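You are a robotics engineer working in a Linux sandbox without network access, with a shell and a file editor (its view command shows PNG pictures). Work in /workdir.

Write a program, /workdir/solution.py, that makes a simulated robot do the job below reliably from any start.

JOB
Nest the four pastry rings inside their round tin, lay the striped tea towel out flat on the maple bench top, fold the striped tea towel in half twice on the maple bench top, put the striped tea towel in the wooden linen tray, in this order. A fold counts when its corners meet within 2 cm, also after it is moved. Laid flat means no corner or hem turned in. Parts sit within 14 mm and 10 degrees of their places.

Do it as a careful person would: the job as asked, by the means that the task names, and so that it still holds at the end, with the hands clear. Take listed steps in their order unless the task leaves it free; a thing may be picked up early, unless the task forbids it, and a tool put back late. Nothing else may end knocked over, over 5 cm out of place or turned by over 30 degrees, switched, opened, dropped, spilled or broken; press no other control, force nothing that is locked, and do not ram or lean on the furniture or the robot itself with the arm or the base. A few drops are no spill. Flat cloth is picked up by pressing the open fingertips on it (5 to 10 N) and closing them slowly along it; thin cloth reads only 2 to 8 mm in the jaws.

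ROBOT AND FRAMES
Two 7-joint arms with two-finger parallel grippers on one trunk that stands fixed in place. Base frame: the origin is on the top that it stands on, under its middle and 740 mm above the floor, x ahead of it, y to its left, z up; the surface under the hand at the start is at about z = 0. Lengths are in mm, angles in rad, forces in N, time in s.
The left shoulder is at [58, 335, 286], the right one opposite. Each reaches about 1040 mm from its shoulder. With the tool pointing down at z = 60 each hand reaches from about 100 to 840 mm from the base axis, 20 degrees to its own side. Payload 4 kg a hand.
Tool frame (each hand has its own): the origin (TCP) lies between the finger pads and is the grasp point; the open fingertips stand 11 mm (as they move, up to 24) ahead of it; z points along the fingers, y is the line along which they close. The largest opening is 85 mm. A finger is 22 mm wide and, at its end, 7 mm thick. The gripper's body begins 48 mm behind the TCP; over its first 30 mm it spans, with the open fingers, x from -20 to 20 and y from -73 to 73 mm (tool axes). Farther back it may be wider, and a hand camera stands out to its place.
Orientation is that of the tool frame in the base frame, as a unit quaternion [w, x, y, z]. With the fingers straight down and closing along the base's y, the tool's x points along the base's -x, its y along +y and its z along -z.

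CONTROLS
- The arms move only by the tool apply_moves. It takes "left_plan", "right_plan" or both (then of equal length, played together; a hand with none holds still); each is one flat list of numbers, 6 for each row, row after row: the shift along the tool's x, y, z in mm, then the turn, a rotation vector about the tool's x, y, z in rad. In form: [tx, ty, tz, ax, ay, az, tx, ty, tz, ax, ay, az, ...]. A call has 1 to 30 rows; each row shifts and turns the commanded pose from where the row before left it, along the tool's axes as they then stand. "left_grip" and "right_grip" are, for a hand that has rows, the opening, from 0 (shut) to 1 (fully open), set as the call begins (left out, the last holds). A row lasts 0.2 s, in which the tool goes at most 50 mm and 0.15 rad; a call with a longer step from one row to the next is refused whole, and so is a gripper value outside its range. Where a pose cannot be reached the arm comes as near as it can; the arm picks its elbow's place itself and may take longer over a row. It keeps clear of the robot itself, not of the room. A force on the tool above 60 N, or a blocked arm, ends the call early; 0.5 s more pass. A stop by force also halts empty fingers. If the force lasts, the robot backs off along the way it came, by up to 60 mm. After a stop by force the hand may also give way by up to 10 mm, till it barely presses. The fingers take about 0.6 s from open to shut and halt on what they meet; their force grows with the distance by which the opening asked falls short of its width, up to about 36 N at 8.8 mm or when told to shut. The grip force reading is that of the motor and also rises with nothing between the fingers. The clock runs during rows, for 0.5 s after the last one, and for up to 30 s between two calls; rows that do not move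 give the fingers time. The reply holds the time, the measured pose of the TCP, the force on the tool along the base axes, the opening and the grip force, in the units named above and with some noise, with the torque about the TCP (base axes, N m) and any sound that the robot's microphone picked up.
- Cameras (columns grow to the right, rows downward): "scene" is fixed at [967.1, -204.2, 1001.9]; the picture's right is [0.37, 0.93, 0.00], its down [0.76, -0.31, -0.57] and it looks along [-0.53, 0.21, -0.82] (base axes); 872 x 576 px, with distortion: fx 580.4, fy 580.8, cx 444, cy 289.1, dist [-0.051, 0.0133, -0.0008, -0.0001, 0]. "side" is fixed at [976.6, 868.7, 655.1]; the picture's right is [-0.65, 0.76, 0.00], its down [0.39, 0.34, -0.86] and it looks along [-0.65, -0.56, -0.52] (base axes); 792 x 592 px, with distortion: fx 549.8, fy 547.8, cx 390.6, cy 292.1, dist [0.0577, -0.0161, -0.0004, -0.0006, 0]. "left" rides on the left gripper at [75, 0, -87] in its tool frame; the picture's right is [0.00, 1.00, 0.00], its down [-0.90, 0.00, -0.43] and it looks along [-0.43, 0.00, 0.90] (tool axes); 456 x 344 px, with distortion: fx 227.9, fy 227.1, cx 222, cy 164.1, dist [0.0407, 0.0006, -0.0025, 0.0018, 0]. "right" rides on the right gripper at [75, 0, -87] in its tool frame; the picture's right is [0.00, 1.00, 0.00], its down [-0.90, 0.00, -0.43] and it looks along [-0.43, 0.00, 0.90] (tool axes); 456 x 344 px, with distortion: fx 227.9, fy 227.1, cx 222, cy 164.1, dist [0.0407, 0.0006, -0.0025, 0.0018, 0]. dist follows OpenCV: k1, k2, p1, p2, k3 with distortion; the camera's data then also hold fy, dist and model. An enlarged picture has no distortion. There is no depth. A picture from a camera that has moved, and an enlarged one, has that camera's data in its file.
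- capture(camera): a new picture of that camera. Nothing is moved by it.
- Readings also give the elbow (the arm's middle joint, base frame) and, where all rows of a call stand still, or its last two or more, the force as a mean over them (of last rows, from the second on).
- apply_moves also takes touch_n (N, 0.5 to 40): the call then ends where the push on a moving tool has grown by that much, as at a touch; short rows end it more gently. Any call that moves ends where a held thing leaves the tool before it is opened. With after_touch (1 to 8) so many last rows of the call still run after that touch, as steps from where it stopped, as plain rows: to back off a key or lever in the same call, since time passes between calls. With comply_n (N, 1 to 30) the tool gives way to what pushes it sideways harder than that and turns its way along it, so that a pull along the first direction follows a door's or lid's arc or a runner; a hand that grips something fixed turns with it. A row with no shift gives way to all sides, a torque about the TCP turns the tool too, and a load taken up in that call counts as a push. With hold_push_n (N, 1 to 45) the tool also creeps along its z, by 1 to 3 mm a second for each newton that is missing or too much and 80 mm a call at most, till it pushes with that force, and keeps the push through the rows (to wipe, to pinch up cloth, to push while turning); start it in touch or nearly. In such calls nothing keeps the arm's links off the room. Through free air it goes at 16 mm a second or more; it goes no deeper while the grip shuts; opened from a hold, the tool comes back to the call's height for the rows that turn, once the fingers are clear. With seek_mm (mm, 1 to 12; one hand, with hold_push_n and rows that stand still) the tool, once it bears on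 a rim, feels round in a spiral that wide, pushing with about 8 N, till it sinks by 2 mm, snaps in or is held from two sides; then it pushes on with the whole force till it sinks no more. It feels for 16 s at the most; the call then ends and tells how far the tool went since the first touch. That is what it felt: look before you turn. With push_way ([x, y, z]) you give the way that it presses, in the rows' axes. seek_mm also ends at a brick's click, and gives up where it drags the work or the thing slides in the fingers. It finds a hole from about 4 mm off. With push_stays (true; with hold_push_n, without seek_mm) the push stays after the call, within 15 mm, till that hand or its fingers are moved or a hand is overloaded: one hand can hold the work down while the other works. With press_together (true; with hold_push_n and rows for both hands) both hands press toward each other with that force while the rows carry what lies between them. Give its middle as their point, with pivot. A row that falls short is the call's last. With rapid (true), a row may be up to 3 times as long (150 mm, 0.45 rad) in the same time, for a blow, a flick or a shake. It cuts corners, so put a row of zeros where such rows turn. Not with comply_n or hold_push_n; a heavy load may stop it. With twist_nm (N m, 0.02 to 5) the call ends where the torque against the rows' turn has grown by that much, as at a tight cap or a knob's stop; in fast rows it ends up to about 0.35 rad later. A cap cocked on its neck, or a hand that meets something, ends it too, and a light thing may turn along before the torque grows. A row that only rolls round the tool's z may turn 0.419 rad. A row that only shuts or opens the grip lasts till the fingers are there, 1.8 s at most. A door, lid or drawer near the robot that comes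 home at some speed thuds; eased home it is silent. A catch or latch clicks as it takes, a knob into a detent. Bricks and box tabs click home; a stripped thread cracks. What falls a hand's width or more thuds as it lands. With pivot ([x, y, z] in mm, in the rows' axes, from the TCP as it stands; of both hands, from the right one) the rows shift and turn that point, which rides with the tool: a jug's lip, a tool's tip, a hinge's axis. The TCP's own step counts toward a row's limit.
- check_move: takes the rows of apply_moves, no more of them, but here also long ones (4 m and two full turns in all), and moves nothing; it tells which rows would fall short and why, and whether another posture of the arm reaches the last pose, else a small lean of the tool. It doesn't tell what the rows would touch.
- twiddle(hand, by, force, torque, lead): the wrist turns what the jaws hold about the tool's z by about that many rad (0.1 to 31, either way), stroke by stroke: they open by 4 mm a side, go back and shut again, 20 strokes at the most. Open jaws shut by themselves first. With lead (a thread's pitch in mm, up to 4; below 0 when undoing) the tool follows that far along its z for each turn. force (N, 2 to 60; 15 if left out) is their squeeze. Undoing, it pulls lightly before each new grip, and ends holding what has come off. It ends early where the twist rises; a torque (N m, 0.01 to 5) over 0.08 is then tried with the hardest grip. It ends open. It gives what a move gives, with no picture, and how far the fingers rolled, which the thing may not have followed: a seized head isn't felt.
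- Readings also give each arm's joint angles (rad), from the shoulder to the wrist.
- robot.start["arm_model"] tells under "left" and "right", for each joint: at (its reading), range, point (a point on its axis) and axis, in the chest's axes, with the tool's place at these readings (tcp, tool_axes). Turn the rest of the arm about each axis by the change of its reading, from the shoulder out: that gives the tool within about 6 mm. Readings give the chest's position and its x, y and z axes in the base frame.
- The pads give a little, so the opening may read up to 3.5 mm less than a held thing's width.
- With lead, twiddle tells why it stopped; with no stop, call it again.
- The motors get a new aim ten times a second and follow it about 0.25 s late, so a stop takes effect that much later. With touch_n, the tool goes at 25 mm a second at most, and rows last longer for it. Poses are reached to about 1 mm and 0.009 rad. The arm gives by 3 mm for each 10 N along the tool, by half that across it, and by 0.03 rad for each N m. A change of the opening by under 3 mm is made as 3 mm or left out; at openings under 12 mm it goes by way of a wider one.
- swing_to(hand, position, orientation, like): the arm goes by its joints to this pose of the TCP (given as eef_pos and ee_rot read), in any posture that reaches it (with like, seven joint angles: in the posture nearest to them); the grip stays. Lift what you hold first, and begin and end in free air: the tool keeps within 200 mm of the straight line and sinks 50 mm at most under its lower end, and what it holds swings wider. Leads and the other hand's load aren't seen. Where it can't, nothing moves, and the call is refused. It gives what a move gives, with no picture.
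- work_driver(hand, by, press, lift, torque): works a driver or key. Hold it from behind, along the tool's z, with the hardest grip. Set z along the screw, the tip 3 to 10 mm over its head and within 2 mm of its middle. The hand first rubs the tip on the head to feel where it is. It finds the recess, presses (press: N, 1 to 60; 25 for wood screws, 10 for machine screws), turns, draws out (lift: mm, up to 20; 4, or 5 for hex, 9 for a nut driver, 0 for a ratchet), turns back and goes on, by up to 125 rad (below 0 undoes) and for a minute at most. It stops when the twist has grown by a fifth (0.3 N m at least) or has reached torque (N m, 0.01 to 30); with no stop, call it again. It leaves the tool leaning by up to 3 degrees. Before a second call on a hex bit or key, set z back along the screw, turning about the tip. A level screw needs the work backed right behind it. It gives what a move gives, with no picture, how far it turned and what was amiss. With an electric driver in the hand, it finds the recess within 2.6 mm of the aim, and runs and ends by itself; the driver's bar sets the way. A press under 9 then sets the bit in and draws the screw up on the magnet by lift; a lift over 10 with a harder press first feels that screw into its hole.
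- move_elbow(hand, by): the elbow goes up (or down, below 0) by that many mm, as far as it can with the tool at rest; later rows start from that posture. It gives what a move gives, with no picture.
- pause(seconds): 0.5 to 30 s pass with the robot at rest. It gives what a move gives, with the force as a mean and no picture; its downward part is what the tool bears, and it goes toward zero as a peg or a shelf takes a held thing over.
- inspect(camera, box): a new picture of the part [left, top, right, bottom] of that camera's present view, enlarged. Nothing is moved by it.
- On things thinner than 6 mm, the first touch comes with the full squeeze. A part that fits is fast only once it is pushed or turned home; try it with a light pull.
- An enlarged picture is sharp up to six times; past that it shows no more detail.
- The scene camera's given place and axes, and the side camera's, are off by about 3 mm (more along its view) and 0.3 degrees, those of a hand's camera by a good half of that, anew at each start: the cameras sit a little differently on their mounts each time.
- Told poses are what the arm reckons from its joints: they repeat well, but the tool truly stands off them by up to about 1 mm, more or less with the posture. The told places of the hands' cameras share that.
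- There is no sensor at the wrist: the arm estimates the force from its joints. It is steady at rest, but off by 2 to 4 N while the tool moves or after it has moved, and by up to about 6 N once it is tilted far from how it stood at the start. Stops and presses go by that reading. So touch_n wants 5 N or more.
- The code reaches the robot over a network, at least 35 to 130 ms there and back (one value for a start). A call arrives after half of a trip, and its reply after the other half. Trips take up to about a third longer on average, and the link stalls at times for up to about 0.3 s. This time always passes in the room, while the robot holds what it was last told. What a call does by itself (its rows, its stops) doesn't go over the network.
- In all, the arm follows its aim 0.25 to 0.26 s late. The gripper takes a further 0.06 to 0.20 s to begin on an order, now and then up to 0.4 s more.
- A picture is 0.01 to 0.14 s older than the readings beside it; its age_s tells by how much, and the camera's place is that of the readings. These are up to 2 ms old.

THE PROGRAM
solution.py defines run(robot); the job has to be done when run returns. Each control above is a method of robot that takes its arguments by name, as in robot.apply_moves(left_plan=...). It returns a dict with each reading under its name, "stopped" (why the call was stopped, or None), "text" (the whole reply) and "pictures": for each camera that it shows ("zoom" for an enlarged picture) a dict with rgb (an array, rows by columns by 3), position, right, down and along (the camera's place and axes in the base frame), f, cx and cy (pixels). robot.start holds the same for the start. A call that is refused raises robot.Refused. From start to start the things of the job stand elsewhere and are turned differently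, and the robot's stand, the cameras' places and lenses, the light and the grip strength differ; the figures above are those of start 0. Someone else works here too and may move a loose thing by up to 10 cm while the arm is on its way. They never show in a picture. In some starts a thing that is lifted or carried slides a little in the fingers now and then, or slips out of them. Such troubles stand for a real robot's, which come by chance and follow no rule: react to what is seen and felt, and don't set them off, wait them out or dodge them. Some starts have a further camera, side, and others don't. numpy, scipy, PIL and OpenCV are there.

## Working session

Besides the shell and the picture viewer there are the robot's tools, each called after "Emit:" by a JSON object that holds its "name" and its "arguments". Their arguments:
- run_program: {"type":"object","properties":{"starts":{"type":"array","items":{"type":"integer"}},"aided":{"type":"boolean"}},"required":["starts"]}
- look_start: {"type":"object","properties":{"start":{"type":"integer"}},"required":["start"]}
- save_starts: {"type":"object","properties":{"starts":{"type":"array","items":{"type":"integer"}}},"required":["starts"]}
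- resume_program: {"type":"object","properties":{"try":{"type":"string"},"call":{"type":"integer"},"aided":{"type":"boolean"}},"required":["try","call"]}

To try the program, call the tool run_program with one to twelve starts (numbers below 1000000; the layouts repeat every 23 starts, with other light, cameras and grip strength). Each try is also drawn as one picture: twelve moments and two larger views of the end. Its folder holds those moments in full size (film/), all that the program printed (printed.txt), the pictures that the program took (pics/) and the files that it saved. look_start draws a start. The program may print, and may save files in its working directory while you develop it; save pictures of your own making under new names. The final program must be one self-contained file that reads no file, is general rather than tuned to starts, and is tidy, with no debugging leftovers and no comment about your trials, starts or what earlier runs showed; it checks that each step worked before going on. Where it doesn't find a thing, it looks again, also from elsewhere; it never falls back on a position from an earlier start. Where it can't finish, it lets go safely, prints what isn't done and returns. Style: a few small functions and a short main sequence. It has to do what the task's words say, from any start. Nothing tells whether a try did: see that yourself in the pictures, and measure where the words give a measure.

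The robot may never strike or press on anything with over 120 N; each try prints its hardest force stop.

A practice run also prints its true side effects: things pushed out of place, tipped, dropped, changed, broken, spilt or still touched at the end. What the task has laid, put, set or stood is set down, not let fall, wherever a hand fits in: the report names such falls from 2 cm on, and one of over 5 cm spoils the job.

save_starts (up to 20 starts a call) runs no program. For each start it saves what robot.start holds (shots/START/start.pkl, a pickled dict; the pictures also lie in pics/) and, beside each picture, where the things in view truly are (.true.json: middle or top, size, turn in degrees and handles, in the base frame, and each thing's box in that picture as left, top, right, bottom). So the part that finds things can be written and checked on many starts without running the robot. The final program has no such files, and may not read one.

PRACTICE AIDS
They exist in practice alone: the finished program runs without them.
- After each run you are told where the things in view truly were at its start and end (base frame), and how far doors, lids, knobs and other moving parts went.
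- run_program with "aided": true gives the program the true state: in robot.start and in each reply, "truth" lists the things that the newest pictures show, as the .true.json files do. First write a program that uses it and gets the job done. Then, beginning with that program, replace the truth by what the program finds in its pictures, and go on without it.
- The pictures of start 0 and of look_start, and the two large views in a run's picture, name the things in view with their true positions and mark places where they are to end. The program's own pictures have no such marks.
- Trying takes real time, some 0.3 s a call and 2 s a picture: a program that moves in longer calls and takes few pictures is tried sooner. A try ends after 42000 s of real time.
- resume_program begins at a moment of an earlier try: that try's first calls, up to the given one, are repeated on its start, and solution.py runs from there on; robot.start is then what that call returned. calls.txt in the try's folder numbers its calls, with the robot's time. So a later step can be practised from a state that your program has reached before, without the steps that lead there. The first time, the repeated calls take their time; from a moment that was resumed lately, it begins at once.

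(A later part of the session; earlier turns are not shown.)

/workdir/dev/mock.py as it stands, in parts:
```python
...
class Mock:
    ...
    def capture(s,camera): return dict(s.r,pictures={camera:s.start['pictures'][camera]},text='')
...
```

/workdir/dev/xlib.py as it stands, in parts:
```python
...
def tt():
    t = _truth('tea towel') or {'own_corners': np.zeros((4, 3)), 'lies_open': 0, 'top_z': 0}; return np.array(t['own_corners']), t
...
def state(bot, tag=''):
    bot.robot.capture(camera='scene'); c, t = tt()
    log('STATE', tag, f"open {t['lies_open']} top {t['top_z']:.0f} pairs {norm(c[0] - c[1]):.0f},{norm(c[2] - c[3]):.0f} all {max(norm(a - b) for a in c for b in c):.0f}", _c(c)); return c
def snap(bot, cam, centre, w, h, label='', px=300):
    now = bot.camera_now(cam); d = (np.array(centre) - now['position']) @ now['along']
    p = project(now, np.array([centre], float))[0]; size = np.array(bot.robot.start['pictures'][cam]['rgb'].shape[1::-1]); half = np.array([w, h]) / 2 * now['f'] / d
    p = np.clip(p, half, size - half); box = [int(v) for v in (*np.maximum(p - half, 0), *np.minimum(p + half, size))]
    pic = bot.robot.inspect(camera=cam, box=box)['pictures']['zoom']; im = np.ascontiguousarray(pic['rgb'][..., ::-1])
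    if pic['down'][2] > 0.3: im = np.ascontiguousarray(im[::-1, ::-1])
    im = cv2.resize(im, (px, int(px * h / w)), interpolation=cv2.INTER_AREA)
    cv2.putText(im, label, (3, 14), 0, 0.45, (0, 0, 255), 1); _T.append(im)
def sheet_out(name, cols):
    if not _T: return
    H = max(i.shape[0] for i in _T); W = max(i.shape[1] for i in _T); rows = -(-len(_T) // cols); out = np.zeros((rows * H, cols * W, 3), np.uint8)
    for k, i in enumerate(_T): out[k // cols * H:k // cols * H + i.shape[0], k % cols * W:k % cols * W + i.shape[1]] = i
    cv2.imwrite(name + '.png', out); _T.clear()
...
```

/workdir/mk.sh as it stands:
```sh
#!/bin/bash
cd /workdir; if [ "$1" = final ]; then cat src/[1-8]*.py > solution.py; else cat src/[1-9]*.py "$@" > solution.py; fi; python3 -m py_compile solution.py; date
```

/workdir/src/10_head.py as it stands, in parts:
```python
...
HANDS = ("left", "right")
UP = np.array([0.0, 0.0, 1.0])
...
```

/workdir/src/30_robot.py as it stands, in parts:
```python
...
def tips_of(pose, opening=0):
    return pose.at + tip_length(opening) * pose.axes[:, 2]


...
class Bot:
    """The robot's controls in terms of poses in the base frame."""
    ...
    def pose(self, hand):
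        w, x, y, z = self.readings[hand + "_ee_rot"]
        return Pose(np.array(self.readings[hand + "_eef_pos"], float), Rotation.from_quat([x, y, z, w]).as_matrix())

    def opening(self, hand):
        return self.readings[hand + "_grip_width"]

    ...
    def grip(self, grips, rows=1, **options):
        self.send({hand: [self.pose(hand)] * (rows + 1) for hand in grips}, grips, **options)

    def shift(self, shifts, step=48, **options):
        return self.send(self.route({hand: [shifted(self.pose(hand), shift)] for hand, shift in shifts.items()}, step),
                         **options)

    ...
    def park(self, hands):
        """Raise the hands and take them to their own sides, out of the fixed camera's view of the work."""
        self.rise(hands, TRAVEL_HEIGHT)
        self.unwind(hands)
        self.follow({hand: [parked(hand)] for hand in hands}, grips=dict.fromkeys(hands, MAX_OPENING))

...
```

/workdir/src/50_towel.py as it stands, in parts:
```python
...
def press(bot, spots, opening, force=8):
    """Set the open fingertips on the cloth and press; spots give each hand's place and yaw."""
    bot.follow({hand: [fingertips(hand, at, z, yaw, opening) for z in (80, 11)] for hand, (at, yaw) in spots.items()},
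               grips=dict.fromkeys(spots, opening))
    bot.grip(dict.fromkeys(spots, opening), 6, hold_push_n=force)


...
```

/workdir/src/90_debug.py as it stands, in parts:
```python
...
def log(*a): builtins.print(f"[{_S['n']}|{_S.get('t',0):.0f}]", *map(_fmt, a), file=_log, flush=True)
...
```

View /workdir/v/a.png

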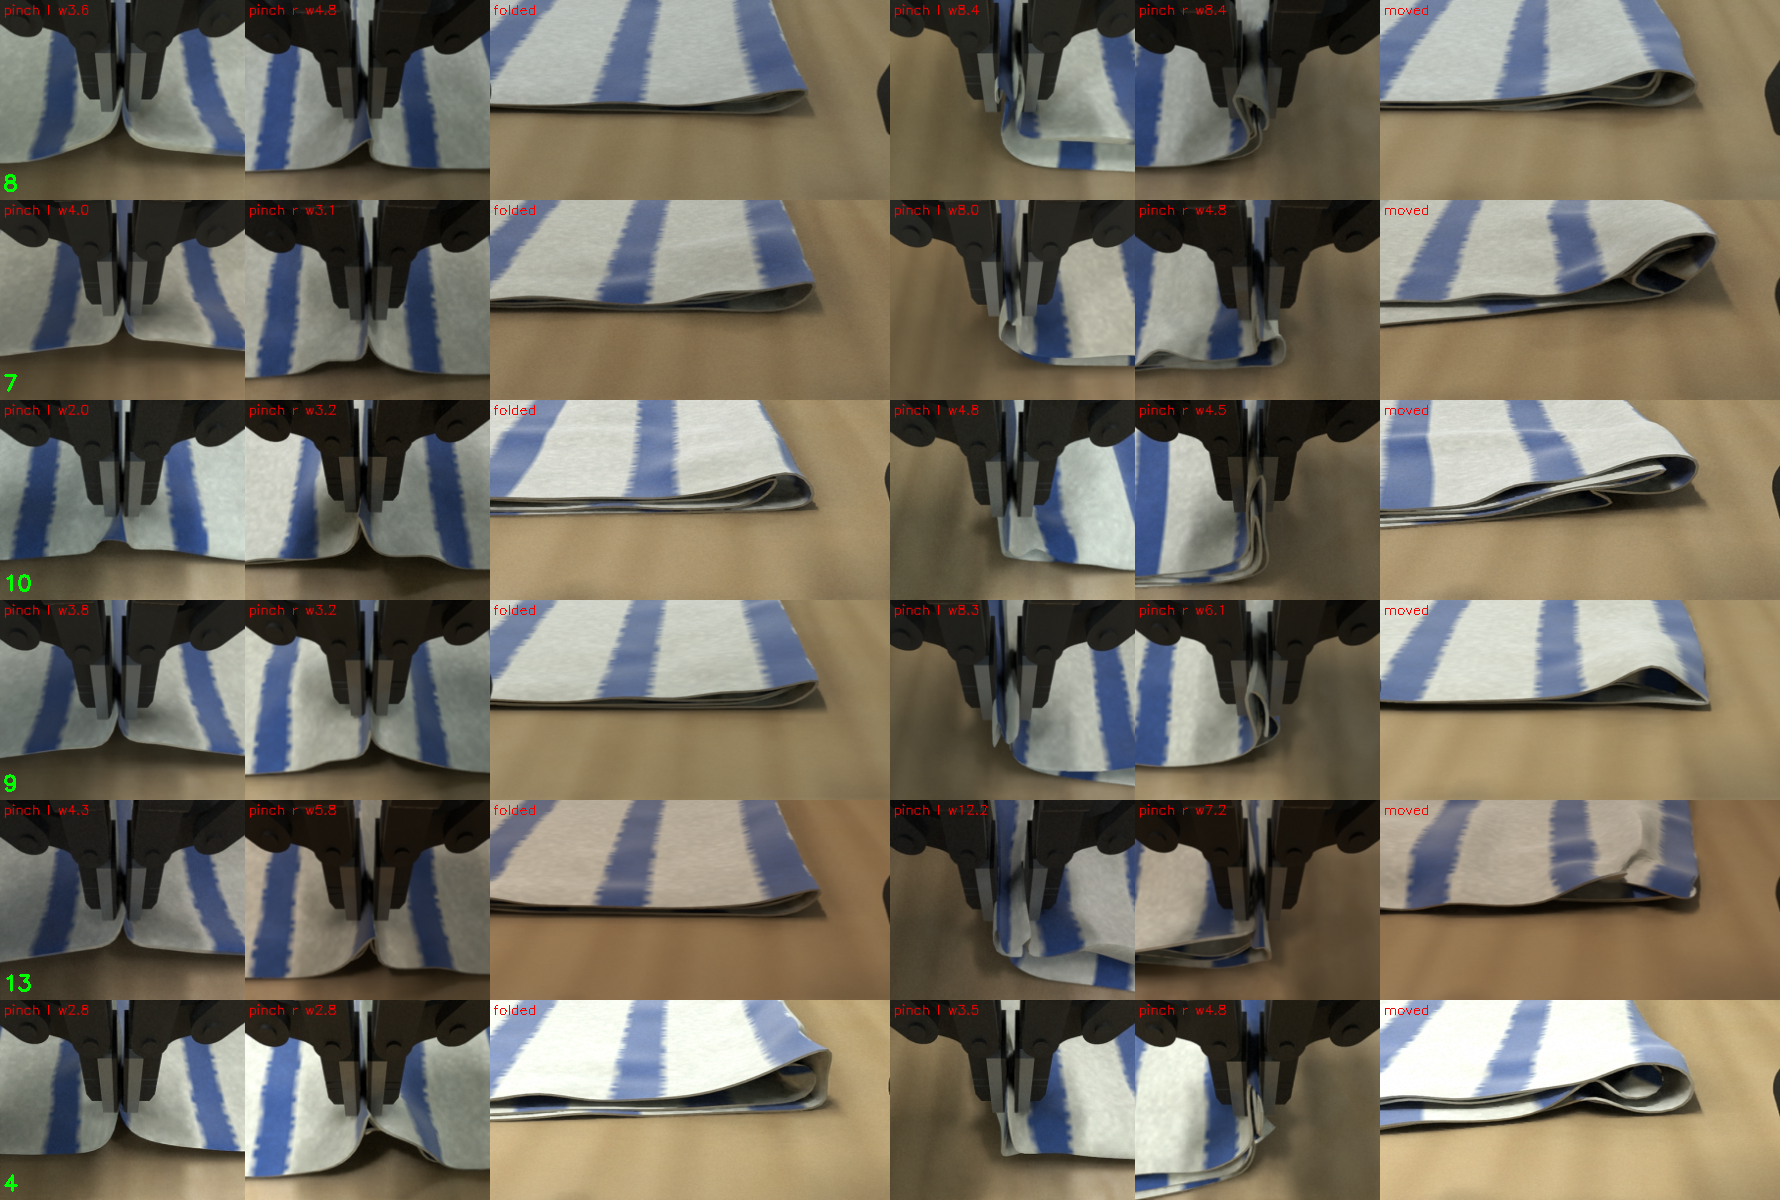

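```bash
cd /workdir; cat > dev/f2.py <<'EOF'
def corners(bot):
    bot.robot.capture(camera='scene'); return tt()[0]
def moved(bot, c0, label):
    c = corners(bot); log('MOVED', label, str(np.round(c - c0, 1)[:, :2].tolist()).replace(' ', '')); return c
def _run(robot):
    bot = Bot(robot); c = state(bot, 'start'); bot.park(HANDS); h = 'left'
    at = np.array([c[:, 0].mean(), c[:, 1].max() + 26])
    press(bot, {h: (at, np.pi / 2)}, 42, 3); c = corners(bot)
    for force, step in ((3, 6), (8, 6), (8, 1.5), (18, 6)):
        bot.grip({h: 42}, 4, hold_push_n=force)
        bot.shift({h: [0, -12, 0]}, step, hold_push_n=force); c = moved(bot, c, f'drag {force} {step} z{bot.pose(h).at[2]}')
    bot.shift({h: 25 * UP})
    at = np.array([c[:, 0].mean(), c[:, 1].max() + 26])
    press(bot, {h: (at, np.pi / 2)}, 44, 18); c = c0 = corners(bot)
    for step in np.linspace(44, 9, 6)[1:]:
        bot.grip({h: step}, hold_push_n=18); moved(bot, c0, f'close {bot.opening(h)} f{bot.readings[h + "_grasp_force"]} z{bot.pose(h).at[2]}')
    snap(bot, h, tips_of(bot.pose(h)), 90, 70, 'closed', 300)
    bot.shift({h: 5 * UP}); moved(bot, c0, 'eased'); bot.grip({h: 0}); moved(bot, c0, f'shut {bot.opening(h)}')
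    snap(bot, h, tips_of(bot.pose(h)), 90, 70, 'shut', 300); sheet_out('exp', 5)
EOF
./mk.sh dev/xlib.py dev/f2.py
```

```text
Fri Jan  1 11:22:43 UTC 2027
```

Emit:
{"name": "resume_program", "arguments": {"try": "020_start21", "call": 232, "aided": true}}

```text
start 21: the program ran to its end; ended at 352 s after 40 calls; force stops 0; side effects: striped towel is still touched; picture: runs/024_start21/film.png
truly, at the start (base frame, mm): shallow round tin middle [458.0, 466.0, 17.0], turned -95.0 degrees; red pastry ring middle [383.0, 442.0, 24.0], turned -87.0 degrees; yellow pastry ring middle [346.0, 192.0, 14.0], turned -30.0 degrees; green pastry ring middle [298.0, 436.0, 24.0], turned -87.0 degrees; blue pastry ring middle [436.0, 282.0, 20.0], turned 126.0 degrees; striped tea towel middle [361.0, 32.0, 25.0], its own corners [[361.0, 60.0, 3.0], [263.0, -42.0, 1.0], [363.0, -25.0, 42.0], [490.0, 148.0, 2.0]], 20% lying open; maple bench top top [182.0, 30.0, 0.0], turned 90.0 degrees; wooden linen tray top [333.0, -361.0, 6.0], turned 78.0 degrees; long drying board middle [390.0, 392.0, 5.0], turned 93.0 degrees
truly, at the end (base frame, mm): shallow round tin middle [458.0, 466.0, 17.0], turned -95.0 degrees; red pastry ring middle [456.0, 466.0, 27.0], turned -87.0 degrees; yellow pastry ring middle [458.0, 467.0, 27.0], turned 14.0 degrees; green pastry ring middle [458.0, 466.0, 27.0], turned -93.0 degrees; blue pastry ring middle [457.0, 466.0, 27.0], turned 62.0 degrees; striped tea towel middle [400.0, 23.0, 3.0], its own corners [[547.0, -94.0, 1.0], [539.0, -97.0, 6.0], [258.0, -100.0, 7.0], [257.0, -94.0, 1.0]], 47% lying open; maple bench top top [182.0, 30.0, 0.0], turned 90.0 degrees; wooden linen tray top [333.0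, -396.0, 6.0], turned 78.0 degrees; wooden linen tray middle [333.0, -396.0, 15.0], turned 78.0 degrees; cream bakery box right side middle [315.0, -32.0, -308.0], turned to 0.0 degrees (shut 90.0, open 0.0); cream bakery box right front ear middle [315.0, -132.0, -308.0], turned to -0.0 degrees (shut 90.0, open 0.0); cream bakery box right back ear middle [315.0, 66.0, -308.0], turned to 0.0 degrees (shut 90.0, open 0.0); cream bakery box middle [212.0, -32.0, -308.0], turned 0.0 degrees; cream bakery box front wall middle [212.0, -130.0, -308.0], turned to -0.0 degrees (shut 90.0, open 0.0); cream bakery box wall top middle [212.0, -155.0, -308.0], turned to -0.0 degrees (shut 90.0, open 0.0); cream bakery box back wall middle [212.0, 67.0, -308.0], turned to -0.0 degrees (shut 90.0, open 0.0)
truly, parts that move: small pan clasp turns from 0 (shut) to 90 (open) degrees: 90 at the start, 90 to 90 on the way, 90 at the end; cream bakery box lid flap turns from 90 (shut) to 0 (open) degrees: 0 at the start, 0 to 0 on the way, 0 at the end; cream bakery box right lid wing turns from 90 (shut) to 0 (open) degrees: 0 at the start, 0 to 0 on the way, 0 at the end; cream bakery box right back ear turns from 90 (shut) to 0 (open) degrees: 0 at the start, 0 to 0 on the way, 0 at the end; cream bakery box lid turns from 90 (shut) to 0 (open) degrees: 0 at the start, 0 to 0 on the way, 0 at the end; cream bakery box back wall turns from 90 (shut) to 0 (open) degrees: -0 at the start, -0 to -0 on the way, -0 at the end; cream bakery box right side turns from 90 (shut) to 0 (open) degrees: 0 at the start, 0 to 0 on the way, 0 at the end; cream bakery box right front ear turns from 90 (shut) to 0 (open) degrees: -0 at the start, -0 to -0 on the way, -0 at the end
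```

```bash
cd /workdir; d=$(ls -d runs/* | tail -1); echo $d; grep -v "   mv" $d/log.txt | cut -c1-200
```

```text
runs/024_start21
[1|0] STATE start open 0.51 top 13 pairs 9,9 all 337 [[565,-28,1],[560,-32,7],[228,-33,7],[230,-27,1]]
[8|331] MOVED drag 3 6 z25.4 [[0.0,-10.0],[-1.0,-10.0],[0.0,-9.0],[0.0,-9.0]]
[11|334] MOVED drag 8 6 z24.6 [[1.0,-12.0],[1.0,-12.0],[1.0,-12.0],[0.0,-12.0]]
[14|337] MOVED drag 8 1.5 z24.8 [[0.0,-12.0],[1.0,-12.0],[0.0,-13.0],[0.0,-12.0]]
[17|340] MOVED drag 18 6 z24.1 [[0.0,-13.0],[0.0,-12.0],[3.0,-13.0],[3.0,-14.0]]
[23|346] MOVED close 36.7 f4.2 z25.1 [[-3.0,-4.0],[-4.0,-5.0],[8.0,-7.0],[8.0,-7.0]]
[25|347] MOVED close 28.4 f4.8 z25.9 [[-9.0,-10.0],[-10.0,-10.0],[13.0,-11.0],[13.0,-11.0]]
[27|348] MOVED close 21.9 f4.0 z26.3 [[-14.0,-13.0],[-14.0,-13.0],[16.0,-13.0],[16.0,-13.0]]
[29|349] MOVED close 14.5 f2.4 z26.8 [[-16.0,-16.0],[-17.0,-16.0],[23.0,-18.0],[23.0,-18.0]]
[31|350] MOVED close 8.3 f4.1 z26.8 [[-19.0,-19.0],[-22.0,-18.0],[27.0,-20.0],[24.0,-20.0]]
[34|351] MOVED eased [[-19.0,-19.0],[-22.0,-18.0],[26.0,-20.0],[24.0,-20.0]]
[36|352] MOVED shut 4.1 [[-20.0,-19.0],[-23.0,-19.0],[26.0,-20.0],[24.0,-20.0]]
[37|352] real 210.58
```

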